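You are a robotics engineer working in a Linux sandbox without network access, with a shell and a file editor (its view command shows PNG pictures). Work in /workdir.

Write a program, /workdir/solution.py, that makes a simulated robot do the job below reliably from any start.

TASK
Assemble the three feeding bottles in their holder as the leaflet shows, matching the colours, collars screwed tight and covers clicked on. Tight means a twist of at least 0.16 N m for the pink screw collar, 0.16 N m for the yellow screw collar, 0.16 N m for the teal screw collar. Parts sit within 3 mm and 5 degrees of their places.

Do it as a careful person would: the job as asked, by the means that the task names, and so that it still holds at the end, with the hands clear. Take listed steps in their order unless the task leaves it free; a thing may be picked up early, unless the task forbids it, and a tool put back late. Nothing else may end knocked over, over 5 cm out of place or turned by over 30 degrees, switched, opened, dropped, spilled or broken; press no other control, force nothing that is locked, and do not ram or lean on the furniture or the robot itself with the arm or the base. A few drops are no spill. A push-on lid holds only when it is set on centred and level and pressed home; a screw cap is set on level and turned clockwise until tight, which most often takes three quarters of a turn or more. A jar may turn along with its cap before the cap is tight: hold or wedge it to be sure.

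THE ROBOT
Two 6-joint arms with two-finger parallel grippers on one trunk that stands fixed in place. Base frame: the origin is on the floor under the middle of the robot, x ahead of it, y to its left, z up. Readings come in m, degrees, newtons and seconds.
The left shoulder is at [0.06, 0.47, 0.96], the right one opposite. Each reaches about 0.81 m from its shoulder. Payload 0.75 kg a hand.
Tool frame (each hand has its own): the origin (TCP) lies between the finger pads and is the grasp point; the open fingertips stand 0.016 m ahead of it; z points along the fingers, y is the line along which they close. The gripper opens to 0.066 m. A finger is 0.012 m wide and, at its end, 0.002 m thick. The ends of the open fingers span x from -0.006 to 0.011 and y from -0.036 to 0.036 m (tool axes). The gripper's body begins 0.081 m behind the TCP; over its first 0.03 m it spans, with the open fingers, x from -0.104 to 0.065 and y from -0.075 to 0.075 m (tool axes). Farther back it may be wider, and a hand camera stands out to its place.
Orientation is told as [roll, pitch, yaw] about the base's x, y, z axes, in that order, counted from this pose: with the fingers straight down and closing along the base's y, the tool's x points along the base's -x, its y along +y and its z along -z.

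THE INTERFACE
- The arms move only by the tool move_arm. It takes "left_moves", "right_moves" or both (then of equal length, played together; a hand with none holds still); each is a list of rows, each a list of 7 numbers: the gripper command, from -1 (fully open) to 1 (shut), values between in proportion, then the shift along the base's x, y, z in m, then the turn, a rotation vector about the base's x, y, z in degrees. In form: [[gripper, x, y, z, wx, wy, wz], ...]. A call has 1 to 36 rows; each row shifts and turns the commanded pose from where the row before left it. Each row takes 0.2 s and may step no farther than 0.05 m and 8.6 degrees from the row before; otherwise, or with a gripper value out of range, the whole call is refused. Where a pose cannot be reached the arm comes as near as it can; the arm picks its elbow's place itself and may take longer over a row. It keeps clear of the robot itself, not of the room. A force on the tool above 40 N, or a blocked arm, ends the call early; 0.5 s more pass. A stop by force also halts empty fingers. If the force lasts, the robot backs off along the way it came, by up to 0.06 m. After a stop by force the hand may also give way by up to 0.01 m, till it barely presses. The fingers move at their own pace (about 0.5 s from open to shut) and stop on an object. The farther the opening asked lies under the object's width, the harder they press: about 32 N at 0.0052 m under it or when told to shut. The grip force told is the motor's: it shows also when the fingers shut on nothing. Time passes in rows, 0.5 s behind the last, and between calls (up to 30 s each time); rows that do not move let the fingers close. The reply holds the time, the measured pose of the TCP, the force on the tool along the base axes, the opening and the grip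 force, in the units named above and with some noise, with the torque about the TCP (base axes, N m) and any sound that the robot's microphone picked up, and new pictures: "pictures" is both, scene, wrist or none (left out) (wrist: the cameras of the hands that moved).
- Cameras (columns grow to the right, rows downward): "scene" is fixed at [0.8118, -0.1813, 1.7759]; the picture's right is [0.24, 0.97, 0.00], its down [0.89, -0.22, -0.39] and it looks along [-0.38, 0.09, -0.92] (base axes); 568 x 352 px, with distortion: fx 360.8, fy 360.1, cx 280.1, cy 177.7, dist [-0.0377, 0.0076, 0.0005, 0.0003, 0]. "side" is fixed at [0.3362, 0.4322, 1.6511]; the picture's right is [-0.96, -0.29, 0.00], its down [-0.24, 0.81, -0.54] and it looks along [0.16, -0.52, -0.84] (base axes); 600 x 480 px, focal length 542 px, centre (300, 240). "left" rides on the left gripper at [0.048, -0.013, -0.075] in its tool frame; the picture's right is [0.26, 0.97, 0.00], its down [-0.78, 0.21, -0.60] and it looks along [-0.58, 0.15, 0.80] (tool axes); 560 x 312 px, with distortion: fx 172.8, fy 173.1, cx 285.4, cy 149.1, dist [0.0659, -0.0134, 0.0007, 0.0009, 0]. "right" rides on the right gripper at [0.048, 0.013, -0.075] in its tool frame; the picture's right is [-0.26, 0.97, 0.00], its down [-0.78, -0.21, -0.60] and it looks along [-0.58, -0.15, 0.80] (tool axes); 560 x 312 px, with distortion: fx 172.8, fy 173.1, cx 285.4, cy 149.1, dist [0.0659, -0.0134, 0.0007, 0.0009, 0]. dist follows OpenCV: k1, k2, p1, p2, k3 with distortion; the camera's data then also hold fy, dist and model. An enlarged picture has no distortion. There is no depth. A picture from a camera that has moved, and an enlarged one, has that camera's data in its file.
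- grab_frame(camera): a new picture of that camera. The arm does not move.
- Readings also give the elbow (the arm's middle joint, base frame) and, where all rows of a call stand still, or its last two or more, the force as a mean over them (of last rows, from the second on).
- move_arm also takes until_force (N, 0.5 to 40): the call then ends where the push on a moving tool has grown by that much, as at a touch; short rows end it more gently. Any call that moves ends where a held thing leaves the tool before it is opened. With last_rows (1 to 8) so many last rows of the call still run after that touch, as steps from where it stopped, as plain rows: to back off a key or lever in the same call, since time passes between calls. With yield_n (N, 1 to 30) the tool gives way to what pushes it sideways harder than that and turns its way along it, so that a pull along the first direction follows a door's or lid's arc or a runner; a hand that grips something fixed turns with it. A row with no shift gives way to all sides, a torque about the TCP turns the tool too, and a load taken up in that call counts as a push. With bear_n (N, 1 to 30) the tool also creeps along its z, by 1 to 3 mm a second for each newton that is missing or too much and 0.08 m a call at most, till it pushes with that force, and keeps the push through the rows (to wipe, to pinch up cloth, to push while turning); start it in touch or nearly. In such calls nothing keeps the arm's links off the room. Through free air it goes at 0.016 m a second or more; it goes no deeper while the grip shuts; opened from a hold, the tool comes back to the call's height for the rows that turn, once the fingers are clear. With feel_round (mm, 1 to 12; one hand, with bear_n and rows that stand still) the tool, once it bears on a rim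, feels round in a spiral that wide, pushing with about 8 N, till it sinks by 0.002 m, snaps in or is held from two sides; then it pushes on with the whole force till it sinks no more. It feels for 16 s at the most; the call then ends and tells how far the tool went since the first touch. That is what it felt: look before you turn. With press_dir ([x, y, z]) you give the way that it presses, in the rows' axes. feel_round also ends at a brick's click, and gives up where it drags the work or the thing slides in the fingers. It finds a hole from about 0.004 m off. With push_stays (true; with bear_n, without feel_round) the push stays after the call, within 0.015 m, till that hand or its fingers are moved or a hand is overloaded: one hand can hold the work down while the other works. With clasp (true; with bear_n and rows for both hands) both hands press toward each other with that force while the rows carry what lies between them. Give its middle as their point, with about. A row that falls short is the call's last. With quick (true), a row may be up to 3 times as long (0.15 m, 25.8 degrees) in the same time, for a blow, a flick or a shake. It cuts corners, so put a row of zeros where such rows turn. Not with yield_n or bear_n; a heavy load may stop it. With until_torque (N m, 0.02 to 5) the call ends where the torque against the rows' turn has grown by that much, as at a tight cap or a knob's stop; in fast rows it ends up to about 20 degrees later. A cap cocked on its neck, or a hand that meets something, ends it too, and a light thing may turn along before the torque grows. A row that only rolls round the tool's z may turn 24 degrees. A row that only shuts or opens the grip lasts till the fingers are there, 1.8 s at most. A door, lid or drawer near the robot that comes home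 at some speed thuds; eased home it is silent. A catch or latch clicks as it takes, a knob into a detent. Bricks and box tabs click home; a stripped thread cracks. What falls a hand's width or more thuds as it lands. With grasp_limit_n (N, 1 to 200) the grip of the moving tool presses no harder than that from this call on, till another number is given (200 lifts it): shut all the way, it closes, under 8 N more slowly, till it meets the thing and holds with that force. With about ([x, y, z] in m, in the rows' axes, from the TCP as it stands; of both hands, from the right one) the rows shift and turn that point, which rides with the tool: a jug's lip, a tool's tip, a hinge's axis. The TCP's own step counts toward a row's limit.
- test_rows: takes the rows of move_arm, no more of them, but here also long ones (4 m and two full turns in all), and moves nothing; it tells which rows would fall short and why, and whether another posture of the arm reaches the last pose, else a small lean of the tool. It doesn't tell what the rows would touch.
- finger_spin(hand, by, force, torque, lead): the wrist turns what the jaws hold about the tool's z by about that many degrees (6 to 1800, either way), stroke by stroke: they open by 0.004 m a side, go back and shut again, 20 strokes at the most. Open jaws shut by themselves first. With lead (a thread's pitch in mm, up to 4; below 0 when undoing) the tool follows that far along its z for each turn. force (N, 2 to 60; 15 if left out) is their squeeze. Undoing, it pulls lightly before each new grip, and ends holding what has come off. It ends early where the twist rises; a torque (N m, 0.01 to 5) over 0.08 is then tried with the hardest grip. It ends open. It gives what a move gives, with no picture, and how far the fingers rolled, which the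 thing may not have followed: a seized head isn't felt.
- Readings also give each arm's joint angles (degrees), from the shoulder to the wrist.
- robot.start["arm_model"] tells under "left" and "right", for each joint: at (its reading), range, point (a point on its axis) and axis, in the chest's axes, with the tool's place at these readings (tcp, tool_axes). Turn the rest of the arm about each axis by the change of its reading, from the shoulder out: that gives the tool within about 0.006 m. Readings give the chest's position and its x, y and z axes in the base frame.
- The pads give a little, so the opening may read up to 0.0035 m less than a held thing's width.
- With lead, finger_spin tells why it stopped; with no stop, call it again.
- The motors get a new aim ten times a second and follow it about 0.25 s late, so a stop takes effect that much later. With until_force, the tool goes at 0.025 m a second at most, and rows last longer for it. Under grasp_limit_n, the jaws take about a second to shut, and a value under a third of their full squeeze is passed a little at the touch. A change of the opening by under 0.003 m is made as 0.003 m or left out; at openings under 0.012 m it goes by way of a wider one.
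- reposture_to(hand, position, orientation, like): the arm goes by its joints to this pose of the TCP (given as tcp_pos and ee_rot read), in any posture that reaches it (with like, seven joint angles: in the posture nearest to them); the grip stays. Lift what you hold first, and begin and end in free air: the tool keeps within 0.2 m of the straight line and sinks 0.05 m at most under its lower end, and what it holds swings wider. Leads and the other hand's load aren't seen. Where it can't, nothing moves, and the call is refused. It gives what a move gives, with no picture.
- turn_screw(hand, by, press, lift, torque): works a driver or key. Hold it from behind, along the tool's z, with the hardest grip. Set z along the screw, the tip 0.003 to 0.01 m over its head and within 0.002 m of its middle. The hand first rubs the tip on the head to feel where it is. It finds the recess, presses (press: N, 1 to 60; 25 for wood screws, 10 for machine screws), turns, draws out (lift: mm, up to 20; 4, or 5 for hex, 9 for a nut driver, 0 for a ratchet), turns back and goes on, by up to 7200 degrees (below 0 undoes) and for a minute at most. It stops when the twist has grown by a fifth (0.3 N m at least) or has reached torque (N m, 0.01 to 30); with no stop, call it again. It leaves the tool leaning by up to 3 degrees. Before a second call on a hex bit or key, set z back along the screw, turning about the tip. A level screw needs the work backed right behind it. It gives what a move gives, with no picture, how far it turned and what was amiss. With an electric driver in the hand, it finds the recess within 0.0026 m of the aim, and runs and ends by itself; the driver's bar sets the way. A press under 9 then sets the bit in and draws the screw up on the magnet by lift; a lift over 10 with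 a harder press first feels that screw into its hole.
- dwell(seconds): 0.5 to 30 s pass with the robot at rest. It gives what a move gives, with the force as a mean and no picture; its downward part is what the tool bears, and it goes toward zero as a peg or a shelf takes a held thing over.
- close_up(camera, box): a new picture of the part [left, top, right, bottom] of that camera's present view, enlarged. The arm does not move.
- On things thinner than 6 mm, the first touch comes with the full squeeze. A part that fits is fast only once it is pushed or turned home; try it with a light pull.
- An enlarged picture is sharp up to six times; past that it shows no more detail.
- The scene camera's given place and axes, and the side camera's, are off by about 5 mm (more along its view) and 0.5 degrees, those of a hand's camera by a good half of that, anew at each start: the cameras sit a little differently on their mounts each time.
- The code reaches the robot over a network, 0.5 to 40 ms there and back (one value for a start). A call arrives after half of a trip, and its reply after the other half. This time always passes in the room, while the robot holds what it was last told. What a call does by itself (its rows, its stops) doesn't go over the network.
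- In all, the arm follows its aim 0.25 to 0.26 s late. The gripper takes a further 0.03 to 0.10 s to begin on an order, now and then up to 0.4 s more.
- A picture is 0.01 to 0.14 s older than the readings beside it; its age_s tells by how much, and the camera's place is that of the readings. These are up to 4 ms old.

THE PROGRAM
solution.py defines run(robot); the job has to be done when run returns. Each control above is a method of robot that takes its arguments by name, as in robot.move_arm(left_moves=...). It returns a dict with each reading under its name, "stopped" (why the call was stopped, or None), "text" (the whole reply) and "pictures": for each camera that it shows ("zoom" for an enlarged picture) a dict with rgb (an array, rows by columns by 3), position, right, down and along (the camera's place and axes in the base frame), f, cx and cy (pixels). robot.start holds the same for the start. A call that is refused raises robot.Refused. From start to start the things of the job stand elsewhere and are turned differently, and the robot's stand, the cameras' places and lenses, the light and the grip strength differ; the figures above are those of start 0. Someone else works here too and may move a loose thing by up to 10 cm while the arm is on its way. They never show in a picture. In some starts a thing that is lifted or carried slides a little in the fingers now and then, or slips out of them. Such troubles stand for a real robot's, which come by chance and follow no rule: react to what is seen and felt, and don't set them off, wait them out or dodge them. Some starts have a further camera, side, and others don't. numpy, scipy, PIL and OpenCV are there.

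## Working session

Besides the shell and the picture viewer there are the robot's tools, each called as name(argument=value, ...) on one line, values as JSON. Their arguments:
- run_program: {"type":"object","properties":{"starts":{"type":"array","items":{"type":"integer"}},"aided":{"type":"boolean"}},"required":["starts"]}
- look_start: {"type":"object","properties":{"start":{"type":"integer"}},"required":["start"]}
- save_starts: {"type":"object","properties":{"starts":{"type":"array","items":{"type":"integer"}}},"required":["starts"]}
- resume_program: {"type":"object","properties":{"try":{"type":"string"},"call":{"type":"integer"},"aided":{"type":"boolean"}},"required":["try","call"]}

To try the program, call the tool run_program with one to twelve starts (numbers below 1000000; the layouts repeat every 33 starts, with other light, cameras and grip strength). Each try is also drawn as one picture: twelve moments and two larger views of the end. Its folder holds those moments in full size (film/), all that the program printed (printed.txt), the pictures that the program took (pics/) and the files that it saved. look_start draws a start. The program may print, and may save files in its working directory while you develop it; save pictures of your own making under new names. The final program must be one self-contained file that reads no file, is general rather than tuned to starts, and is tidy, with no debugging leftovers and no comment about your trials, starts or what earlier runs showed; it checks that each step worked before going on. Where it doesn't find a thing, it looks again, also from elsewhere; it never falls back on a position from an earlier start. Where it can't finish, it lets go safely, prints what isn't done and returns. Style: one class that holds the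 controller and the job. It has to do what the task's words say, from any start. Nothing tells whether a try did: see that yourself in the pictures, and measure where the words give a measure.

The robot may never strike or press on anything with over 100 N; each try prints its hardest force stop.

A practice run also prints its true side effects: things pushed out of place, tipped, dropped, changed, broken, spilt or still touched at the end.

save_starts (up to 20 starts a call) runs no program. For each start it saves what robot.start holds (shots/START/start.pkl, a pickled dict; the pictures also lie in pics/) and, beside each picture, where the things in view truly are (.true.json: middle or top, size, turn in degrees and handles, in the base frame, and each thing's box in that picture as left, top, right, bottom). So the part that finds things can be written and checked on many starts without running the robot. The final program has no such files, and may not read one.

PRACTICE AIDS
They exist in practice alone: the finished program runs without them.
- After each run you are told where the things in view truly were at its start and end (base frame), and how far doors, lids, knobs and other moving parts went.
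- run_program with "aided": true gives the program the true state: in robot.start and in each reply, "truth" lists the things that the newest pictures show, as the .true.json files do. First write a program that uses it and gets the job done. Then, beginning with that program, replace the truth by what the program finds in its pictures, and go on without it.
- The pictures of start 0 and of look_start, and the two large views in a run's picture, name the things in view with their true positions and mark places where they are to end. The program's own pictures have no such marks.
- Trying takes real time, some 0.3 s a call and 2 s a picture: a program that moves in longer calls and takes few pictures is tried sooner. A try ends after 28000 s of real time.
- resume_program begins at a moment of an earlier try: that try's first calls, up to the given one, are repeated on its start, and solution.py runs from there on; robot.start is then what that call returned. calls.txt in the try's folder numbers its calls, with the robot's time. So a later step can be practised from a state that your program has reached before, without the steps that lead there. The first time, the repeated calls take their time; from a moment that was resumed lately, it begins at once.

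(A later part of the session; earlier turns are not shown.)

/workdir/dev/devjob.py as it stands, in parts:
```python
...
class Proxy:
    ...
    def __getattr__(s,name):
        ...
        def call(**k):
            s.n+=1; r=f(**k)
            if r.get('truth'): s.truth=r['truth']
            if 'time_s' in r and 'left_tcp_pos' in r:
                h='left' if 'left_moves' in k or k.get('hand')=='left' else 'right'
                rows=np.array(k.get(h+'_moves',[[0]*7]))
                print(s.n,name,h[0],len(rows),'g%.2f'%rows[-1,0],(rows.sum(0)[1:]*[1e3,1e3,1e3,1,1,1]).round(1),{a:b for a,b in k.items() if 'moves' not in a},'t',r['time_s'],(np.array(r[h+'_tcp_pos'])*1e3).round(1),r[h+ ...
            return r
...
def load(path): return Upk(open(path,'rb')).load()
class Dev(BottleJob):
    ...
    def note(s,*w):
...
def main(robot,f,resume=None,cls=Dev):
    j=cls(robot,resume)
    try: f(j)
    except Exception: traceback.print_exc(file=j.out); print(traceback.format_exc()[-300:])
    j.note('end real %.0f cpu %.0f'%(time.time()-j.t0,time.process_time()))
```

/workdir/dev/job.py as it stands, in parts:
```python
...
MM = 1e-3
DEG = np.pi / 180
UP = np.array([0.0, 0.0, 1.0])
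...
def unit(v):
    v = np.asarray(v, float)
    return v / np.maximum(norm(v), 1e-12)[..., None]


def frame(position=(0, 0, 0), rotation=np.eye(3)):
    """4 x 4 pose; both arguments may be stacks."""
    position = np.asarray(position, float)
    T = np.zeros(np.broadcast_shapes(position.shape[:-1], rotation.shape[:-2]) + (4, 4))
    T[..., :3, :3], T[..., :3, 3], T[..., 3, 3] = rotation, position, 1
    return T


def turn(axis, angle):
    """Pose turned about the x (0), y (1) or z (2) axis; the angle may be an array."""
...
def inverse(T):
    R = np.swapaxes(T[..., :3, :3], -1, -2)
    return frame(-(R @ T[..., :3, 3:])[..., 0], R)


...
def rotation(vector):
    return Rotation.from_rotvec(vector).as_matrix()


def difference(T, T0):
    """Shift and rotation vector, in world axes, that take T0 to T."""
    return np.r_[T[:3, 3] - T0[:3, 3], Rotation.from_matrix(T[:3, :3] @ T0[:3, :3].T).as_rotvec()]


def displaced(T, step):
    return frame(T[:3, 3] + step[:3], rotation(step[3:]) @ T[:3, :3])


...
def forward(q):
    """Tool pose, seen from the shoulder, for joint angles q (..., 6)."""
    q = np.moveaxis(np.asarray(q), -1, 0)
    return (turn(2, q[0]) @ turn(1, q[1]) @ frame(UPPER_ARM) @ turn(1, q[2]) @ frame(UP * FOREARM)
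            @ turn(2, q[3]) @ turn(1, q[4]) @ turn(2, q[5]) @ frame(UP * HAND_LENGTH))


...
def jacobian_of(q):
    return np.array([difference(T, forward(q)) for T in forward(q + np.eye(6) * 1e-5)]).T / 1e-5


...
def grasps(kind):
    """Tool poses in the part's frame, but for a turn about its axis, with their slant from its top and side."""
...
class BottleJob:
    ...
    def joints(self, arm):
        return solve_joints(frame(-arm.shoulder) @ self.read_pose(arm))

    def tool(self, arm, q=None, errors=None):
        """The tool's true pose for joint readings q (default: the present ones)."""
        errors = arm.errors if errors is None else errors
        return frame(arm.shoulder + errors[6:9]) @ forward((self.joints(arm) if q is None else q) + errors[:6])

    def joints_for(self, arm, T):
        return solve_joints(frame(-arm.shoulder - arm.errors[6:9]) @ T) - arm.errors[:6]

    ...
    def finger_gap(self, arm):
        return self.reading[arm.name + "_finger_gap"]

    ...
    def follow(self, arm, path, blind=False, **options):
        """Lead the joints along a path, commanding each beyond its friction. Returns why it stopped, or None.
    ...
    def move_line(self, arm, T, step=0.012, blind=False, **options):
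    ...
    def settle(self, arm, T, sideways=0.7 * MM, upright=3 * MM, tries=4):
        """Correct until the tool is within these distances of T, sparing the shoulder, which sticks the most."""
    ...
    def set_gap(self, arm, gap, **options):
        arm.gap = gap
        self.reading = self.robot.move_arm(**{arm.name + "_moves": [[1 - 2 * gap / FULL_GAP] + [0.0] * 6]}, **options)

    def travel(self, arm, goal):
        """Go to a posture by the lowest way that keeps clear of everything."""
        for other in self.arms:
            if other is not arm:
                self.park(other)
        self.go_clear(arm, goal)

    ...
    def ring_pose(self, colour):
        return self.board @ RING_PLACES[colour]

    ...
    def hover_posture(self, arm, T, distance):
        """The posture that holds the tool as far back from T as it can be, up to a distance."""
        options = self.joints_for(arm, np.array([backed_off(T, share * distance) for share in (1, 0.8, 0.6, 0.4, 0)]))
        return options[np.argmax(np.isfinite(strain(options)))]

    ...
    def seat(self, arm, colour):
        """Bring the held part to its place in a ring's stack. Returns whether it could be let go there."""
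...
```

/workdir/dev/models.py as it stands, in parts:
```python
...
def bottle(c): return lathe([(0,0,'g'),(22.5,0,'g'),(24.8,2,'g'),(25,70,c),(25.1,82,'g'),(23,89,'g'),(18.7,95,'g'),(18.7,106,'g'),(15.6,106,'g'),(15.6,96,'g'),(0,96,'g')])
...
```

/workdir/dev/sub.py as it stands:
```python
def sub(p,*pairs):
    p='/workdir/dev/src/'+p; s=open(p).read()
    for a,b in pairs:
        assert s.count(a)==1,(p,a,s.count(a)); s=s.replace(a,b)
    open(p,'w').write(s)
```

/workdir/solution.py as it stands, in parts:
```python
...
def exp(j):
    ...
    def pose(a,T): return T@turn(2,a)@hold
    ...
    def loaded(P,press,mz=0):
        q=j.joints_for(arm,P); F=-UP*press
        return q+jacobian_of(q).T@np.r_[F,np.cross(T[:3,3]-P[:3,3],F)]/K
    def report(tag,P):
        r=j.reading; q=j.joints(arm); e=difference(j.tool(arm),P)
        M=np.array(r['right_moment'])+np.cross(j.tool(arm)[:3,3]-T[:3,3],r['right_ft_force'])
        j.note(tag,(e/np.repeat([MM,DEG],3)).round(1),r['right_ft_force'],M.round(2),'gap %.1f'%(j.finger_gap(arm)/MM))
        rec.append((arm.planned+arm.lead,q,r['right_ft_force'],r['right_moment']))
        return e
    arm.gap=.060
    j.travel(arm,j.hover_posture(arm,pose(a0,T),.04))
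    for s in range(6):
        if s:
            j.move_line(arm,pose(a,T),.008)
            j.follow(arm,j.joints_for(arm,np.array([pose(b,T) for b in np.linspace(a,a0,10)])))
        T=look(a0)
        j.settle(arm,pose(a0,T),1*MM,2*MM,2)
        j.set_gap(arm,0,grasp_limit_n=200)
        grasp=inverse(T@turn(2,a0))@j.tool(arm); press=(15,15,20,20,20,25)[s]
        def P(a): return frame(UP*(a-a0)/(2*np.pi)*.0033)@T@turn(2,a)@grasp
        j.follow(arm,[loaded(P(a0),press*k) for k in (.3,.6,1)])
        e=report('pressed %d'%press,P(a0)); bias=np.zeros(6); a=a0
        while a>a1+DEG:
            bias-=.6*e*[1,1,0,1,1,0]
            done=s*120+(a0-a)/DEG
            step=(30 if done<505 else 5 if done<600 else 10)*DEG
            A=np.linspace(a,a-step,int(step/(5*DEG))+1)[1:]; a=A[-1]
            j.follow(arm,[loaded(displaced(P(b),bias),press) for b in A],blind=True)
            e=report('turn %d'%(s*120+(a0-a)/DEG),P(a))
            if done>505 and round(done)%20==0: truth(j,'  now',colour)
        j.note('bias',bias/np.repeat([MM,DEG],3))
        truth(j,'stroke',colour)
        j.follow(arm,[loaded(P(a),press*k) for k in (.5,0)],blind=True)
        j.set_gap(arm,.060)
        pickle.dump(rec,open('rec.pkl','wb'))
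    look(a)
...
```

```bash
cd /workdir; sed 's/  */ /g; s/\[ /[/g' runs/015_start49/log.txt | cut -d' ' -f4- | cut -c1-120; grep -i -E 'crack|sound|click' runs/015_start49/calls.log | sed 's/  */ /g' | cut -c1-30,180-400 | head
```

```text
seated collar d [-0.8 -0.2 0.1 -0.2 -0.1 -0. ] 0.47 0.89 at [22.2 -81.8 110.6] tilt 0.2
pressed 15 [0.3 -1. -0.3 -0.5 -0.4 0.4] [1.6, 2.9, 15.4] [0.17 0.2 -0.1 ] gap 46.1
turn 29 [-1.4 -2.3 0.3 -1.9 -0.7 1.3] [7.7, 8.0, 3.1] [0.02 0.22 0.11] gap 46.1
turn 59 [-1.5 -1.8 0.5 -1.3 0.6 0.8] [7.5, 5.8, 3.6] [-0.22 0.25 0.06] gap 46.1
turn 89 [-1.3 0.3 0.2 -0.4 1.5 0.1] [-3.7, -5.5, 9.7] [0.17 -0.03 0.04] gap 46.1
turn 119 [-0.8 1.4 0.1 -0. 1.6 -0.5] [-3.2, -7.4, 10.1] [0.4 -0.08 0.09] gap 46.1
bias [2.3 2.8 0. 2.5 -0.6 0. ]
stroke bottle 0.814 y-24.0 t1 | collar 0.873 y-90.0 t1
seated collar d [0.5 0.3 -0.3 0. -0.1 -0. ] 0.43 0.94 at [22.7 -81.5 110.3] tilt 0.1
pressed 15 [-0.1 -1.7 -0.2 -0.6 -0.5 0.2] [4.2, 5.3, 18.2] [-0.03 0.25 -0.05] gap 46.6
turn 150 [-1.5 -2.9 0.7 -1.3 -0.4 1.2] [9.0, 7.8, 5.3] [-0.11 0.27 0.1 ] gap 46.6
turn 179 [-1.2 -1.8 0.6 -0.7 0.5 0.2] [1.8, 1.3, 4.7] [0.16 -0.18 0.05] gap 46.6
turn 210 [0.2 0.9 -0. -0.1 1.1 -0.7] [-2.2, -5.4, 12.3] [0.36 -0.17 0.1 ] gap 46.6
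turn 240 [0.4 1.1 -0.1 0.3 1.3 -1. ] [-2.0, -8.0, 13.1] [0.38 -0.19 0.13] gap 46.6
bias [1.6 3.3 0. 1.6 -0.4 0. ]
stroke bottle 0.814 y-32.0 t1 | collar 0.872 y153.0 t1
seated collar d [0.7 0.4 2.9 -0. -0.3 -0. ] 0.45 0.92 at [23.5 -81.1 113.2] tilt 0.3
pressed 20 [0. -1.3 -0.4 -1.2 -0.9 0.6] [5.5, 7.3, 19.7] [-0.02 0.23 -0.03] gap 47.0
turn 270 [-0.3 -3.4 0.2 -1.4 -0.3 0.9] [6.8, 6.8, 8.8] [-0.25 0.36 0.09] gap 46.8
turn 300 [-0. -2. -0. -1. 0.8 0.4] [6.6, 5.9, 7.1] [-0.28 0.13 0.07] gap 46.8
turn 330 [0.1 -0.9 -0.7 0.2 1.6 -0.7] [-1.1, -5.5, 13.9] [0.12 -0.26 0.07] gap 47.0
turn 360 [-0.4 0.5 -0.8 0.5 2. -1.6] [-2.6, -10.5, 15.0] [0.29 -0.12 0.13] gap 47.0
bias [0.1 4.6 0. 2.1 -0.8 0. ]
stroke bottle 0.814 y-35.0 t1 | collar 0.871 y32.0 t1
seated collar d [-0.5 0.6 -0.7 -0.1 -0.6 0. ] 0.43 0.87 at [23.2 -80.5 112.6] tilt 0.6
pressed 20 [-0.3 -1.5 -0.4 -1.2 -0.9 0.5] [3.4, 7.4, 17.7] [0.19 0.03 -0.09] gap 46.3
turn 390 [-0.8 -3.8 0.3 -1.3 -0.2 1. ] [8.0, 7.7, 5.4] [-0.03 0.26 0.12] gap 46.3
turn 420 [-1.2 -3.6 0.4 -0.9 0.7 0.2] [6.7, 4.3, 7.1] [-0.36 0.38 0.03] gap 46.3
turn 450 [0.3 -0.9 -0.5 -0.1 1.6 -0.8] [-0.8, -5.4, 14.7] [0.11 -0.11 0.08] gap 46.3
turn 480 [0.8 -0.2 -0.8 0.4 2.1 -1.6] [-2.2, -11.8, 14.4] [0.18 -0.15 0.08] gap 46.3
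bias [1.2 5.9 0. 2.1 -0.7 0. ]
stroke bottle 0.814 y-39.0 t1 | collar 0.87 y-89.0 t0
seated collar d [-0. -0.4 -0.9 0. -0.4 0. ] 0.41 0.88 at [23.2 -81. 111.6] tilt 0.4
pressed 20 [0.4 -1.5 -0.6 -1. -0.8 0.4] [7.3, 8.4, 20.7] [-0.15 0.41 -0.03] gap 46.6
turn 510 [-0.5 -3. -0. -1.4 -0.3 1.2] [9.0, 7.4, 8.4] [-0.07 0.19 0.09] gap 46.6
turn 515 [-0.2 -3.4 -0.1 -0.7 -0.1 1.3] [8.2, 4.9, 8.9] [-0.27 0.27 0.08] gap 46.6
turn 520 [0.3 -2.1 -0.4 -0.2 0.1 0.9] [9.1, 5.0, 8.1] [-0.28 0.27 0.08] gap 46.6
turn 525 [0.5 -0.7 -0.4 -0.2 0.1 0.5] [7.8, 3.8, 8.2] [-0.2 0.23 0.04] gap 46.6
now bottle 0.814 y-41.0 t0 | collar 0.87 y-132.0 t0
turn 530 [0.1 -0.4 -0.4 -0.2 0.4 0.3] [7.3, 3.8, 8.0] [-0.22 0.23 0.02] gap 46.6
turn 535 [-0. -0.7 -0.4 0.1 0.4 0.3] [8.5, 3.2, 8.1] [-0.16 0.08 0.05] gap 46.6
turn 540 [-0.2 -0.4 -0.5 -0.1 0.4 -0.1] [8.1, 3.4, 8.4] [-0.17 0.1 0.03] gap 46.6
turn 545 [-0.2 -0.4 -0.6 0.1 0.3 -0.1] [6.6, 0.6, 8.3] [-0.26 0.16 0.03] gap 46.6
now bottle 0.814 y-44.0 t0 | collar 0.869 y-152.0 t0
turn 550 [-0.7 -0.6 -0.4 0.2 0.4 -0.5] [-0.3, -6.9, 6.4] [0.18 -0.33 0.03] gap 46.6
turn 555 [0.9 0.8 -0.6 0.3 0.2 -0.6] [-3.6, -10.9, 17.0] [0.25 -0.22 0.03] gap 46.6
turn 560 [0.7 0.5 -0.7 0.4 0.3 -0.8] [-3.0, -9.4, 15.5] [0.28 -0.29 0.05] gap 46.6
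turn 565 [0.2 0.2 -0.8 0.3 0.4 -0.8] [-2.0, -10.2, 16.5] [0.26 -0.2 0.08] gap 46.6
now bottle 0.814 y-45.0 t1 | collar 0.869 y-173.0 t1
turn 570 [0. 0.5 -0.9 0.1 0.3 -1.2] [-2.4, -10.2, 14.8] [0.28 -0.21 0.06] gap 46.6
turn 575 [-0.4 0.7 -0.9 -0.2 0.4 -1.2] [-2.2, -10.6, 16.4] [0.32 -0.21 0.11] gap 46.6
turn 580 [-0.8 0.2 -0.7 0.1 0.4 -1.4] [-1.6, -10.6, 16.5] [0.25 -0.07 0.11] gap 46.6
turn 585 [-1.1 -0.1 -0.8 0.3 0.2 -1.4] [-0.8, -9.5, 16.0] [0.29 -0.09 0.09] gap 46.6
now bottle 0.814 y-45.0 t0 | collar 0.869 y167.0 t0
turn 590 [-0.9 0.5 -0.7 0.2 0.5 -1.5] [-2.4, -11.6, 15.8] [0.31 -0.12 0.16] gap 46.6
turn 595 [-0.9 1.6 -0.7 0.1 0.4 -1.7] [-2.7, -11.2, 17.3] [0.28 -0.04 0.12] gap 46.6
turn 600 [-0.9 1.7 -0.8 0.2 0.3 -1.3] [-4.0, -12.0, 17.1] [0.29 -0.07 0.12] gap 46.6
bias [1.5 5. 0. 1.2 -2.3 0. ]
stroke bottle 0.814 y-45.0 t1 | collar 0.869 y152.0 t1
seated collar d [-0.2 -0.3 -1.5 0. -0.3 0. ] 0.38 0.89 at [23.1 -81.2 110.1] tilt 0.3
pressed 25 [0.2 -2.7 -1.3 -1.6 -1.3 1. ] [3.8, 7.6, 21.1] [0.02 0.05 -0.12] gap 47.0
turn 610 [0.8 -5.2 -0.8 -1.6 -0.8 1.9] [9.6, 9.4, 8.9] [-0.12 0.21 0.17] gap 46.8
now bottle 0.815 y-45.0 t3 | collar 0.87 y144.0 t3
turn 620 [0.2 -5.6 -1.1 -1. -0.4 1.5] [8.0, 6.2, 9.4] [-0.25 0.16 0.12] gap 46.8
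turn 630 [0.5 -2.6 -1.6 -0.4 0.2 1.5] [8.4, 5.9, 8.6] [-0.24 0.05 0.1 ] gap 46.8
now bottle 0.814 y-46.0 t1 | collar 0.869 y124.0 t1
turn 640 [-0.2 -1.6 -1.9 0.1 0.3 0.8] [5.2, 2.3, 6.7] [-0.07 -0.19 0.04] gap 46.8
turn 650 [-0.1 -0.9 -1.9 -0.1 0.7 0.7] [8.7, 3.1, 8.0] [-0.34 -0.03 0.05] gap 46.8
now bottle 0.814 y-46.0 t0 | collar 0.869 y103.0 t0
turn 660 [-0.1 -0.6 -1.8 -0.2 0.9 0.1] [8.0, 2.7, 7.6] [-0.45 -0.01 0.05] gap 46.8
turn 670 [-0.3 -0.5 -2. 0.2 0.9 -0. ] [1.4, -5.6, 6.3] [-0.14 -0.47 0.11] gap 46.8
now bottle 0.814 y-46.0 t0 | collar 0.869 y82.0 t0
turn 680 [-0.4 0.6 -2.3 0.4 1.1 -1.2] [-2.0, -10.7, 16.4] [0.11 -0.27 0.07] gap 47.0
turn 690 [-0.9 0.9 -2.4 0.5 1.1 -1.6] [0.4, -8.9, 16.3] [0.06 -0.14 0.06] gap 47.0
now bottle 0.814 y-46.0 t1 | collar 0.868 y60.0 t1
turn 700 [-1.3 1.1 -2.4 0.6 0.9 -2.1] [-1.1, -11.2, 17.2] [0.2 -0.07 0.13] gap 47.0
turn 710 [-1.4 1.5 -2.4 0.5 1.2 -2.3] [1.1, -8.2, 18.6] [-0.13 0.11 0.05] gap 47.0
now bottle 0.814 y-45.0 t1 | collar 0.868 y40.0 t1
turn 720 [-1.6 1.7 -2.4 0.7 0.8 -2.3] [-2.8, -13.1, 18.1] [0.17 -0.04 0.18] gap 47.0
bias [1.8 9.3 0. 1.6 -2.9 0. ]
stroke bottle 0.814 y-45.0 t1 | collar 0.868 y29.0 t1
seated collar d [1.2 -1.2 -4.5 0.2 -0.1 0. ] 0.42 0.88 at [24.3 -82.4 105.6] tilt 0.2
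end real 472 cpu 3
```

```bash
cd /workdir
tail -2 runs/015_start49/calls.txt; python - <<'E'
s=open('/workdir/solution.py').read()
s=s.replace("""    arm.gap=.060
    j.travel(arm,j.hover_posture(arm,pose(a0,T),.04))
    for s in range(6):
        if s:
""","""    arm.gap=.060; a=a1; arm.planned=arm.reached=j.joints(arm); arm.lead=np.zeros(6); T=frame(-UP*.006)@T
    for s in range(6,9):
        if s:
""").replace("(15,15,20,20,20,25)[s]","25").replace("(30 if done<505 else 5 if done<600 else 10)","10").replace("j.follow(arm,[loaded(displaced(P(b),bias),press) for b in A],blind=True)","j.follow(arm,[loaded(displaced(P(b),bias),press) for b in A],blind=True)")
open('/workdir/solution.py','w').write(s)
E
```

```text
488 620.0 s move_arm
489 620.0 s close_up
```

resume_program(try="015_start49", call=489, aided=true)

```text
start 49: the program ran to its end; ended at 690 s after 88 calls; force stops 0; side effects: none; picture: runs/016_start49/film.png
truly, at the start (base frame, m): pink feeding bottle middle [0.331, -0.045, 0.805], turned 28.0 degrees; blue vent tube middle [0.326, 0.182, 0.764], turned -131.0 degrees; silicone teat middle [0.543, -0.155, 0.773], turned -111.0 degrees; yellow feeding bottle middle [0.29, 0.254, 0.805], turned -173.0 degrees; blue vent tube middle [0.481, 0.246, 0.764], turned 176.0 degrees; silicone teat middle [0.299, -0.181, 0.773], turned 100.0 degrees; teal feeding bottle middle [0.423, 0.331, 0.805], turned 83.0 degrees; blue vent tube middle [0.425, 0.173, 0.764], turned 180.0 degrees; silicone teat middle [0.563, -0.342, 0.773], turned 24.0 degrees; pink screw collar middle [0.389, -0.244, 0.763], turned -159.0 degrees; pink teat cover middle [0.545, -0.24, 0.776], turned -90.0 degrees; yellow screw collar middle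 [0.46, -0.163, 0.763], turned -90.0 degrees; yellow teat cover middle [0.29, -0.304, 0.776], turned 74.0 degrees; teal screw collar middle [0.335, 0.068, 0.763], turned 67.0 degrees; teal teat cover middle [0.448, -0.333, 0.776], turned -176.0 degrees; bottle work board middle [0.435, 0.005, 0.767], turned -90.0 degrees
truly, at the end (base frame, m): pink feeding bottle middle [0.459, 0.084, 0.814], turned 43.0 degrees; blue vent tube middle [0.458, 0.004, 0.834], turned 108.0 degrees; silicone teat middle [0.458, 0.004, 0.891], turned -97.0 degrees; yellow feeding bottle middle [0.458, 0.004, 0.814], turned 98.0 degrees; blue vent tube middle [0.46, -0.076, 0.834], turned 56.0 degrees; silicone teat middle [0.46, -0.076, 0.891], turned -42.0 degrees; teal feeding bottle middle [0.459, -0.076, 0.814], turned -1.0 degrees; blue vent tube middle [0.459, 0.083, 0.834], turned 6.0 degrees; pink screw collar middle [0.459, 0.084, 0.874], turned 171.0 degrees; pink teat cover middle [0.545, -0.24, 0.776], turned -90.0 degrees; yellow screw collar middle [0.458, 0.004, 0.874], turned -113.0 degrees; yellow teat cover middle [0.29, -0.304, 0.776], turned 74.0 degrees; teal screw collar middle [0.459, -0.076, 0.868], turned 43.0 degrees; teal teat cover middle [0.448, -0.333, 0.776], turned -176.0 degrees; bottle holder middle [0.459, 0.004, 0.768], turned -90.0 degrees; bottle work board middle [0.435, 0.005, 0.767], turned -90.0 degrees
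```

```bash
cd /workdir; sed 's/  */ /g; s/\[ /[/g' runs/016_start49/log.txt | cut -d' ' -f4- | cut -c1-120 | sed 's/^turn \([0-9]*\) \[[^]]* \([^ ]*\)\] \[.*, \([^,]*\)\] \[.* \([^ ]*\) *\] gap.*/\1 yaw \2 Fz \3 Mz \4/' | paste -sd'|' | sed 's/now bottle 0.81. //g; s/| collar/c/g'; grep -i -E 'crack|sound|click' runs/016_start49/calls.log | sed 's/  */ /g' | cut -c1-30,140-400 | head
```

```text
seated collar d [0.1 0.5 -0.9 0.4 -0. -0. ] 0.38 0.52 at [23.1 -81. 103.6] tilt 0.4|pressed 25 [-0.5 -1.7 -0.5 -1.3 -1.3 0.6] [7.8, 9.7, 22.7] [-0.17 0.52 0.04] gap 46.3|730 yaw 1.7 Fz 7.6 Mz 0.09|y-44.0 t3 c 0.869 y23.0 t3|740 yaw 1.7 Fz 9.5 Mz 0.15|750 yaw 1.7 Fz 9.4 Mz 0.17|y-53.0 t3 c 0.869 y3.0 t3|760 yaw 1.1 Fz 9.4 Mz 0.13|770 yaw 0.7 Fz 8.6 Mz 0.11|y-74.0 t1 c 0.868 y-18.0 t1|780 yaw 0.3 Fz 8.1 Mz 0.08|790 yaw -0.2 Fz 6.0 Mz 0.11|y-95.0 t0 c 0.868 y-39.0 t0|800 yaw -0.6 Fz 17.1 Mz 0.21|810 yaw -1.2 Fz 16.7 Mz 0.22|y-109.0 t0 c 0.868 y-59.0 t0|820 yaw -1.3 Fz 18.7 Mz |830 yaw -1.4 Fz 17.7 Mz 0.27|y-124.0 t1 c 0.868 y-80.0 t1|840 yaw -1.9 Fz 19.1 Mz 0.27|bias [1.1 8.6 0. 1.9 -2.5 0. ]|stroke bottle 0.814 y-134.0 t1 c 0.868 y-90.0 t1|seated collar d [0.2 -0.7 1.9 -0.1 -0.2 -0. ] 0.41 0.95 at [23.3 -81.6 105.5] tilt 0.2|pressed 25 [1.1 -2.8 -0.6 -1.4 -1.3 0.8] [4.2, 8.6, 20.6] [-0.14 0.4 -0. ] gap 46.6|850 yaw 2.3 Fz 7.7 Mz 0.21|y-140.0 t2 c 0.868 y-96.0 t2|860 yaw 1.7 Fz 8.8 Mz 0.15|870 yaw 1.7 Fz 8.7 Mz 0.14|y-160.0 t1 c 0.868 y-116.0 t1|880 yaw 1.4 Fz 8.0 Mz 0.15|890 yaw 1.1 Fz 7.2 Mz 0.07|y179.0 t1 c 0.868 y-137.0 t1|900 yaw 0.8 Fz 7.7 Mz 0.12|910 yaw  Fz 3.6 Mz 0.03|y158.0 t0 c 0.868 y-158.0 t0|920 yaw -0.2 Fz 14.8 Mz 0.21|930 yaw -0.7 Fz 14.2 Mz 0.19|y138.0 t0 c 0.868 y-178.0 t0|940 yaw  Fz 16.4 Mz 0.23|950 yaw -1.4 Fz 16.2 Mz 0.19|y118.0 t0 c 0.868 y162.0 t0|960 yaw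 -1.4 Fz 15.7 Mz 0.27|bias [1. 3.9 0. 2.6 -2.5 0. ]|stroke bottle 0.814 y111.0 t1 c 0.868 y155.0 t0|seated collar d [-1.1 -0.5 -0.1 -0.1 -0.3 -0. ] 0.40 0.91 at [22.3 -82.1 105.4] tilt 0.3|pressed 25 [0.3 -2.7 -1.3 -1.5 -1. 0.8] [1.7, 4.6, 21.3] [0.05 0.08 -0.11] gap 46.8|970 yaw  Fz 11.5 Mz 0.23|y106.0 t3 c 0.869 y150.0 t3|980 yaw 1.7 Fz 10.9 Mz 0.21|990 yaw 1.7 Fz 10.0 Mz 0.15|y86.0 t2 c 0.868 y130.0 t2|1000 yaw 1.3 Fz 10.9 Mz 0.11|1010 yaw 0.8 Fz 8.4 Mz |y66.0 t0 c 0.868 y110.0 t0|1020 yaw 0.6 Fz 8.1 Mz 0.07|1030 yaw 0.1 Fz 6.6 Mz 0.07|y45.0 t0 c 0.868 y89.0 t0|1040 yaw -0.6 Fz 16.1 Mz 0.18|1050 yaw -0.8 Fz 17.9 Mz 0.17|y25.0 t0 c 0.868 y68.0 t0|1060 yaw -1.3 Fz 17.6 Mz 0.17|1070 yaw -1.4 Fz 16.9 Mz 0.26|y7.0 t1 c 0.868 y51.0 t1|1080 yaw -1.2 Fz 18.9 Mz 0.28|bias [2.8 4.7 0. 1. -2.4 0. ]|stroke bottle 0.814 y-3.0 t1 c 0.868 y41.0 t1|seated collar d [1.4 -0.8 -1.6 0.2 0.3 -0. ] 0.43 0.84 at [23.7 -82.9 103.8] tilt 0.3|end real 407 cpu 2
```

```bash
cd /workdir
cd dev; python - <<'E'
from devjob import *
R=pickle.load(open('../runs/015_start49/rec.pkl','rb'))+pickle.load(open('../runs/016_start49/rec.pkl','rb'))
D=np.array([c-q for c,q,F,M in R]); tau=np.array([-jacobian_of(q).T@np.r_[F,M] for c,q,F,M in R])
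for k in range(6):
    A=np.c_[D[:,k],np.ones(len(D))]; x=np.linalg.lstsq(A,tau[:,k],rcond=None)[0]
    print(k,x.round(2),'rms',(A@x-tau[:,k]).std().round(2),'of',tau[:,k].std().round(2),'mean d',np.degrees(D[:,k].mean()).round(2),'mean tau',tau[:,k].mean().round(2))
for i in range(52,65): print(np.degrees(R[i][1]).round(0),np.degrees(D[i]).round(1),tau[i].round(2))
E
```

```text
0 [213.41   0.99] rms 0.55 of 1.51 mean d 0.14 mean tau 1.52
1 [119.65   4.45] rms 1.12 of 2.46 mean d 1.23 mean tau 7.02
2 [-57.8    6.12] rms 1.58 of 1.88 mean d 1.69 mean tau 4.41
3 [41.1  -0.45] rms 0.51 of 1.15 mean d 1.26 mean tau 0.45
4 [50.12  1.94] rms 0.86 of 1.55 mean d -1.44 mean tau 0.68
5 [1.23 0.07] rms 0.08 of 0.08 mean d 0.16 mean tau 0.07
[ 52.  41.  64. -21.  68.  73.] [ 1.   2.1  2.6  2.1 -3.5  1.3] [ 3.98  9.05  2.42  2.14 -2.26  0.14]
[ 39.  43.  62.  16.  71. -75.] [-0.5  3.4  0.6 -2.3  0.8 -0.1] [-0.84 13.48 10.06 -2.1   2.46 -0.08]
[ 39.  40.  67.  15.  66. -67.] [-0.5  0.9  0.4 -1.   0.5  0.5] [-0.61  5.51  6.28 -1.14  2.89  0.02]
[ 40.  38.  70.  14.  62. -57.] [-0.4  1.   0.5  0.2  0.1  0.1] [-0.06  6.05  5.86 -0.61  2.16  0.06]
[ 40.  37.  73.  13.  58. -46.] [-0.1  1.   0.4  0.5 -0.   0.3] [1.35 5.73 5.33 0.07 1.84 0.1 ]
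[ 42.  36.  75.  10.  55. -33.] [ 0.   0.6  1.1  1.3 -0.5 -0.3] [1.19 5.88 5.54 0.16 2.02 0.12]
[ 43.  35.  77.   6.  52. -20.] [ 0.1  0.6  1.1  1.9 -0.4 -0.5] [1.57 5.43 5.4  0.47 2.06 0.13]
[44. 34. 78.  1. 51. -5.] [ 0.2  0.4  1.4  2.5 -1.1 -0.6] [1.76 5.01 4.44 0.8  1.56 0.16]
[46. 34. 78. -4. 50. 10.] [ 0.2  0.9  1.2  2.9 -1.4 -0.6] [2.08 3.4  2.09 1.01 0.38 0.18]
[47. 35. 77. -9. 52. 24.] [ 0.3  2.7  1.6  2.9 -2.1 -0.2] [ 2.65  8.76  2.98  1.23 -0.88  0.2 ]
[ 49.  36.  75. -14.  54.  38.] [ 0.4  2.6  1.8  2.9 -2.5  0. ] [ 3.15  8.72  3.22  1.55 -0.79  0.19]
[ 50.  37.  72. -16.  58.  50.] [ 0.7  2.4  2.3  2.4 -3.1  1. ] [ 2.93  9.73  3.44  1.69 -1.12  0.23]
[ 51.  39.  69. -19.  62.  61.] [ 0.9  2.2  2.7  2.2 -3.6  1.7] [ 3.88  9.11  2.86  2.02 -1.56  0.19]
```

```bash
cd /workdir; cat > solution.py <<'E'
import sys; sys.path.insert(0,'/workdir/dev')
from devjob import *
def truth(j,tag,colour):
    j.robot.grab_frame(camera='scene')
    L=[t for t in j.robot.truth if (colour in t['name'] and 'cover' not in t['name'])]
    j.note(tag,' | '.join('%s %s y%s t%s'%(t['name'][-6:],t['centre'][2],t.get('yaw'),t.get('tilt')) for t in L),'REL',(L[-1]['yaw']-L[0]['yaw']+180)%360-180)
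K=np.array([43,265,227,10.4,37,10.4])*1.25
def exp(j):
    arm=j.arms[1]; colour='teal'
    T=j.ring_pose(colour)@frame([-.002,-.0015,.0955])
    holds,slant,under=grasps('collar')
    part=j.stacks[colour][-1]; part.T=T
    hold=holds[under][4]; a0,a1=100*DEG,0*DEG
    def pose(a,T): return T@turn(2,a)@hold
    def loaded(P,press):
        q=j.joints_for(arm,P); F=-UP*press
        return q+jacobian_of(q).T@np.r_[F,np.cross(T[:3,3]-P[:3,3],F)]/K
    def report(tag,P):
        r=j.reading; e=difference(j.tool(arm),P)
        M=np.array(r['right_moment'])+np.cross(j.tool(arm)[:3,3]-T[:3,3],r['right_ft_force'])
        j.note(tag,(e/np.repeat([MM,DEG],3)).round(1),r['right_ft_force'],M.round(2),'gap %.1f'%(j.finger_gap(arm)/MM))
        return e
    arm.gap=.060; arm.planned=arm.reached=j.joints(arm); arm.lead=np.zeros(6); a=-10*DEG
    for s,(press,limit) in enumerate(((28,.06),(28,.1),(28,.14),(28,.18),(28,.22),(28,.26),(30,.35))):
        j.move_line(arm,pose(a,T),.008)
        j.follow(arm,j.joints_for(arm,np.array([pose(b,T) for b in np.linspace(a,a0,10)])))
        j.settle(arm,pose(a0,T),1*MM,2*MM,2)
        j.set_gap(arm,0,grasp_limit_n=200)
        grasp=inverse(T@turn(2,a0))@j.tool(arm)
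        def P(a): return T@turn(2,a)@grasp
        j.follow(arm,[loaded(P(a0),press*k*.75) for k in (.3,.6,1)])
        e=report('pressed %d'%press,P(a0)); bias=-e*[1,1,0,1,1,0]
        j.follow(arm,[loaded(displaced(P(a0),bias),press*.75)],blind=True)
        e=report('again',P(a0)); bias-=.6*e*[1,1,0,1,1,0]
        A=np.linspace(a0,a1,33)
        Q=np.array([loaded(displaced(P(b),bias),press*.75) for b in A]); Ps=forward(Q)
        rows=np.array([difference(b,c) for b,c in zip(Ps[1:],Ps)]); rows[:,3:5]=rows[:,3:5].mean(0); rows[:,3:]/=DEG
        j.reading=j.robot.move_arm(right_moves=np.c_[np.ones(len(rows)),rows].tolist(),bear_n=press,press_dir=[0,0,-1],until_torque=limit)
        d=difference(j.tool(arm),P(a0))[5]; a=a0+d
        report('limit %.2f turned %.0f %s'%(limit,d/DEG,(j.reading['stopped'] or '')[:70]),P(a))
        truth(j,'stroke',colour)
        if j.reading['stopped']: arm.planned=j.joints(arm); arm.lead=np.zeros(6)
        else: arm.planned=Q[-1]
        arm.reached=j.joints(arm)
        j.follow(arm,[j.joints_for(arm,P(a))],blind=True); report('unloaded',P(a))
        j.set_gap(arm,.060)
def run(robot): main(robot,exp,'/workdir/runs/012_start49/ck/369_collar_teal.pkl')
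E
```

```text
(no output)
```

resume_program(try="015_start49", call=489, aided=true)

```text
start 49: the program ran to its end; ended at 710 s after 75 calls; force stops 0; side effects: none; picture: runs/017_start49/film.png
truly, at the start (base frame, m): pink feeding bottle middle [0.331, -0.045, 0.805], turned 28.0 degrees; blue vent tube middle [0.326, 0.182, 0.764], turned -131.0 degrees; silicone teat middle [0.543, -0.155, 0.773], turned -111.0 degrees; yellow feeding bottle middle [0.29, 0.254, 0.805], turned -173.0 degrees; blue vent tube middle [0.481, 0.246, 0.764], turned 176.0 degrees; silicone teat middle [0.299, -0.181, 0.773], turned 100.0 degrees; teal feeding bottle middle [0.423, 0.331, 0.805], turned 83.0 degrees; blue vent tube middle [0.425, 0.173, 0.764], turned 180.0 degrees; silicone teat middle [0.563, -0.342, 0.773], turned 24.0 degrees; pink screw collar middle [0.389, -0.244, 0.763], turned -159.0 degrees; pink teat cover middle [0.545, -0.24, 0.776], turned -90.0 degrees; yellow screw collar middle [0.46, -0.163, 0.763], turned -90.0 degrees; yellow teat cover middle [0.29, -0.304, 0.776], turned 74.0 degrees; teal screw collar middle [0.335, 0.068, 0.763], turned 67.0 degrees; teal teat cover middle [0.448, -0.333, 0.776], turned -176.0 degrees; bottle work board middle [0.435, 0.005, 0.767], turned -90.0 degrees
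truly, at the end (base frame, m): pink feeding bottle middle [0.459, 0.084, 0.814], turned 44.0 degrees; blue vent tube middle [0.459, 0.004, 0.834], turned 109.0 degrees; silicone teat middle [0.459, 0.005, 0.891], turned -97.0 degrees; yellow feeding bottle middle [0.459, 0.004, 0.814], turned 98.0 degrees; blue vent tube middle [0.46, -0.076, 0.834], turned -39.0 degrees; silicone teat middle [0.46, -0.076, 0.891], turned -138.0 degrees; teal feeding bottle middle [0.46, -0.076, 0.814], turned -96.0 degrees; blue vent tube middle [0.459, 0.083, 0.834], turned 6.0 degrees; silicone teat middle [0.402, -0.037, 0.763], turned 55.0 degrees; pink screw collar middle [0.459, 0.084, 0.874], turned 171.0 degrees; pink teat cover middle [0.545, -0.24, 0.776], turned -90.0 degrees; yellow screw collar middle [0.459, 0.004, 0.874], turned -113.0 degrees; yellow teat cover middle [0.29, -0.304, 0.776], turned 74.0 degrees; teal screw collar middle [0.46, -0.076, 0.868], turned -50.0 degrees; teal teat cover middle [0.448, -0.333, 0.776], turned -176.0 degrees; bottle holder middle [0.46, 0.004, 0.768], turned -90.0 degrees
```

```bash
cd /workdir; sed 's/  */ /g; s/\[ /[/g' runs/017_start49/log.txt | grep -v stopped: | cut -d' ' -f4- | cut -c1-190; grep -i -E 'crack|sound|click' runs/017_start49/calls.log | sed 's/  */ /g' | cut -c1-30,140-400 | head
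```

```text
pressed 28 [-0.6 -6.3 -4.2 -2.4 -1.5 1.6] [6.4, 10.3, 23.9] [-0.19 0.33 0.07] gap 47.3
again [-0.1 -4.5 -6. -1.1 -0.8 2.1] [-6.0, -2.6, 19.5] [0.01 -0.16 -0.08] gap 47.0
limit 0.06 turned -6 stopped in row 4 (right hand): the torque grew by the amount asked; th [0.2 -3.4 -15.3 -1. 0.5 -0. ] [-5.5, -3.3, 0.5] [0.15 -0.19 -0.15] gap 45.7
stroke bottle 0.814 y-42.0 t0 | collar 0.868 y22.0 t0 REL 64.000
unloaded [0.9 -2.4 -6.3 -0.6 0.5 0.2] [-1.3, -1.7, -3.2] [-0.01 -0.09 -0.08] gap 45.7
pressed 28 [0.7 -4.6 -0.8 -2.1 -1.7 1.3] [2.7, 7.6, 26.0] [-0.1 0.12 -0.04] gap 46.3
again [1.3 -5.1 -0.9 -1.2 -0.8 1.8] [-7.9, -2.1, 20.0] [-0.04 -0.43 -0.12] gap 46.1
limit 0.10 turned -14 stopped in row 6 (right hand): the torque grew by the amount asked; th [0.9 -1.9 -17. -0.7 0.4 -0. ] [-1.0, -0.6, 3.5] [-0.09 -0.14 -0.08] gap 45.4
stroke bottle 0.814 y-47.0 t1 | collar 0.868 y10.0 t1 REL 57.000
unloaded [0.2 -1.6 -5.6 -0.5 0.5 0.5] [0.7, -1.1, -3.2] [-0.01 -0.13 -0.01] gap 45.4
pressed 28 [-0.9 -7.5 -2. -2.6 -1.5 1.4] [2.2, 8.3, 20.9] [-0.08 0.07 -0.12] gap 47.0
again [-0.4 -3.6 -3.7 -1.1 -0.6 1.9] [-7.5, -1.5, 17.7] [0.02 -0.18 -0.05] gap 46.8
limit 0.14 turned -7 stopped in row 5 (right hand): the torque grew by the amount asked; th [-1.1 -2.9 -16.3 -0.9 0.6 -0. ] [-4.6, -3.6, -0.8] [0.2 -0.14 -0.12] gap 45.4
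stroke bottle 0.814 y-46.0 t0 | collar 0.868 y10.0 t0 REL 56.000
unloaded [-0.9 -1.6 -8.1 -0.7 0.7 0.6] [-1.1, -2.3, -5.0] [-0.02 -0.06 -0.08] gap 45.4
pressed 28 [-0.8 -8.6 -7.2 -2.8 -1.3 1.5] [5.7, 8.1, 23.7] [-0.25 0.24 0.06] gap 47.3
again [-0.3 -3.4 -9.9 -1.1 -0.4 1.5] [-6.1, -2.5, 19.2] [0.02 -0.03 -0.03] gap 46.8
limit 0.18 turned -5 stopped in row 3 (right hand): the torque grew by the amount asked; th [0.9 -3.1 -18.9 -0.7 0.4 -0. ] [0.0, -1.1, 4.4] [-0.03 -0.03 -0.08] gap 45.4
stroke bottle 0.814 y-47.0 t0 | collar 0.868 y8.0 t0 REL 55.000
unloaded [0.5 -2.3 -7.5 -0.8 0.7 0.3] [-1.2, -2.4, -4.6] [0.09 -0.13 -0.06] gap 45.4
pressed 28 [0.7 -4.7 -1.3 -2.2 -1.5 1.5] [5.9, 10.5, 22.8] [-0.13 0.2 -0. ] gap 47.0
again [1.3 -4.8 -1.7 -1.3 -0.9 1.8] [-3.9, 1.1, 17.8] [-0.13 -0.19 -0.03] gap 47.0
limit 0.22 turned -12 stopped in row 6 (right hand): the torque grew by the amount asked; th [1.2 -2.6 -15.2 -0.7 0.4 -0. ] [-1.8, -1.5, 3.6] [-0.1 -0.19 -0.07] gap 45.5
stroke bottle 0.814 y-53.0 t0 | collar 0.868 y1.0 t0 REL 54.000
unloaded [0.7 -2.5 -7.3 -0.7 0.7 0.2] [-0.3, -2.3, -4.4] [0.01 -0.19 -0.07] gap 45.5
pressed 28 [-0. -3.7 -2.1 -1.9 -1.7 1.8] [2.2, 8.9, 25.5] [-0.12 0.2 0.04] gap 46.4
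again [0.4 -4.2 -2.1 -1.4 -1.1 2.2] [-6.6, -0.7, 19.0] [0.02 -0.35 -0.08] gap 46.4
limit 0.26 turned -18 stopped in row 7 (right hand): the torque grew by the amount asked; th [0.1 -1.4 -18.5 -0.6 1.4 -0. ] [1.2, -0.2, 5.3] [-0.13 0.15 -0.07] gap 45.5
stroke bottle 0.814 y-60.0 t0 | collar 0.868 y-14.0 t0 REL 46.000
unloaded [-1.4 -1.5 -5.9 -0.6 0.7 0.6] [1.2, 0.6, -0.7] [0.05 -0.06 -0.04] gap 45.5
pressed 30 [0.2 -5.2 -1.5 -2.4 -1.8 1.2] [4.9, 7.9, 22.2] [0.01 0.04 -0.13] gap 47.0
again [0.8 -5.7 -2.1 -1.3 -1.1 1.7] [-4.6, -0.7, 19.6] [-0.05 -0.25 -0.07] gap 46.8
limit 0.35 turned -37 stopped in row 15 (right hand): the torque grew by the amount asked; t [3.4 -1.8 -14. -0.2 1.6 -0. ] [-2.2, -1.9, 2.0] [-0.09 -0.1 -0.02] gap 45.4
stroke bottle 0.815 y-91.0 t2 | collar 0.869 y-45.0 t2 REL 46.000
unloaded [1. -0.7 -4.4 -0.5 0.3 0.1] [7.6, 5.6, 0.5] [-0.18 0.2 0.04] gap 45.2
end real 458 cpu 3
```

```bash
cd /workdir
cat > solution.py <<'E'
import sys; sys.path.insert(0,'/workdir/dev')
from devjob import *
def truth(j,colour):
    j.robot.grab_frame(camera='scene')
    L=[t for t in j.robot.truth if (colour in t['name'] and 'cover' not in t['name'])]
    H=[t for t in j.robot.truth if 'holder' in t['name']]
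    return 'y%.0f t%s REL %.0f H%s'%(L[0]['yaw'],L[0]['tilt'],(L[-1]['yaw']-L[0]['yaw']+180)%360-180,[h['tilt'] for h in H])
K=np.array([43,265,227,10.4,37,10.4])*1.5
def exp(j):
    arm=j.arms[1]; colour='teal'
    foot=j.ring_pose(colour)@frame([-.002,-.0015,0]); T=foot@frame(UP*.0955)
    holds,slant,under=grasps('collar')
    hold=holds[under][4]; a0,a1=100*DEG,10*DEG
    out=unit((foot[:3,3]-arm.shoulder)*[1,1,0]); d=np.cross(UP,out)
    def pose(a,T): return T@turn(2,a)@hold
    def lean(phi):
        p=foot[:3,3]+d*.0225
        return frame(p,rotation(np.cross(UP,d)*phi*DEG))@frame(-p)
    def loaded(P,press,side=0):
        q=j.joints_for(arm,P); F=-UP*press+d*side
        return q+jacobian_of(q).T@np.r_[F,0,0,0]/K
    def report(tag,P,t=False):
        r=j.reading; e=difference(j.tool(arm),P); C=j.tool(arm)@inverse(grasp); F=np.array(r['right_ft_force'])
        M=np.array(r['right_moment'])+np.cross(j.tool(arm)[:3,3]-C[:3,3],F)
        Mf=M+np.cross(C[:3,2]*.1,F); ax=np.cross(UP,d)
        j.note(tag,'e d%.1f r%.1f z%.1f tilt %.1f/%.1f'%(e[:3]@d*1e3,e[:3]@out*1e3,e[2]*1e3,e[3:]@ax/DEG,e[3:]@d/DEG),'F d%.1f r%.1f z%.1f'%(F@d,F@out,F[2]),'Mf %.2f tw %.2f'%(Mf@ax,M@C[:3,2]),'g%.1f'%(j.finger_gap(arm)/MM),truth(j,colour) if t else '')
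        return e
    arm.gap=.060; arm.planned=arm.reached=j.joints(arm); arm.lead=np.zeros(6); a=-10*DEG
    for s,(phi,side) in enumerate(((7,2),(8,4),(10,4))):
        j.move_line(arm,pose(a,T),.008)
        j.follow(arm,j.joints_for(arm,np.array([pose(b,T) for b in np.linspace(a,a0,10)])))
        j.settle(arm,pose(a0,T),1*MM,2*MM,2)
        j.set_gap(arm,0,grasp_limit_n=200)
        grasp=inverse(T@turn(2,a0))@j.tool(arm)
        def P(a,phi): return lean(phi)@T@turn(2,a)@grasp
        j.follow(arm,[loaded(P(a0,0),4),loaded(P(a0,0),8)])
        for p in np.linspace(0,phi,6)[1:]:
            j.follow(arm,[loaded(P(a0,p),8,side*p/phi)],blind=True); report('lean %.1f'%p,P(a0,p),p==phi)
        for a in np.linspace(a0,a1,10)[1:]:
            j.follow(arm,[loaded(P(b,phi),8,side) for b in (a+5*DEG,a)],blind=True); report('a %.0f'%(a/DEG),P(a,phi),True)
        j.follow(arm,[loaded(P(a,phi*k),8*k,side*k) for k in (.75,.5,.25,0)],blind=True); report('unloaded',P(a,0),True)
        j.set_gap(arm,.060)
def run(robot): main(robot,exp,'/workdir/runs/012_start49/ck/369_collar_teal.pkl')
E
```

```text
(no output)
```

resume_program(try="015_start49", call=489, aided=true)

```text
start 49: the program ran to its end; ended at 694 s after 99 calls; force stops 0; side effects: none; picture: runs/018_start49/film.png
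truly, at the start (base frame, m): pink feeding bottle middle [0.331, -0.045, 0.805], turned 28.0 degrees; blue vent tube middle [0.326, 0.182, 0.764], turned -131.0 degrees; silicone teat middle [0.543, -0.155, 0.773], turned -111.0 degrees; yellow feeding bottle middle [0.29, 0.254, 0.805], turned -173.0 degrees; blue vent tube middle [0.481, 0.246, 0.764], turned 176.0 degrees; silicone teat middle [0.299, -0.181, 0.773], turned 100.0 degrees; teal feeding bottle middle [0.423, 0.331, 0.805], turned 83.0 degrees; blue vent tube middle [0.425, 0.173, 0.764], turned 180.0 degrees; silicone teat middle [0.563, -0.342, 0.773], turned 24.0 degrees; pink screw collar middle [0.389, -0.244, 0.763], turned -159.0 degrees; pink teat cover middle [0.545, -0.24, 0.776], turned -90.0 degrees; yellow screw collar middle [0.46, -0.163, 0.763], turned -90.0 degrees; yellow teat cover middle [0.29, -0.304, 0.776], turned 74.0 degrees; teal screw collar middle [0.335, 0.068, 0.763], turned 67.0 degrees; teal teat cover middle [0.448, -0.333, 0.776], turned -176.0 degrees; bottle work board middle [0.435, 0.005, 0.767], turned -90.0 degrees
truly, at the end (base frame, m): pink feeding bottle middle [0.517, 0.055, 0.818], turned 10.0 degrees; blue vent tube middle [0.469, -0.01, 0.838], turned 74.0 degrees; silicone teat middle [0.464, -0.007, 0.894], turned -132.0 degrees; yellow feeding bottle middle [0.471, -0.011, 0.818], turned 63.0 degrees; blue vent tube middle [0.423, -0.074, 0.838], turned -67.0 degrees; silicone teat middle [0.418, -0.071, 0.894], turned -167.0 degrees; teal feeding bottle middle [0.425, -0.076, 0.817], turned -134.0 degrees; blue vent tube middle [0.514, 0.056, 0.838], turned -28.0 degrees; pink screw collar middle [0.511, 0.058, 0.878], turned 137.0 degrees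; pink teat cover middle [0.545, -0.24, 0.776], turned -90.0 degrees; yellow screw collar middle [0.466, -0.007, 0.877], turned -148.0 degrees; yellow teat cover middle [0.29, -0.304, 0.776], turned 74.0 degrees; teal screw collar middle [0.42, -0.073, 0.871], turned -100.0 degrees; teal teat cover middle [0.448, -0.333, 0.776], turned -176.0 degrees; bottle holder middle [0.475, -0.014, 0.772], turned -126.0 degrees; bottle work board middle [0.435, 0.005, 0.767], turned -90.0 degrees
```

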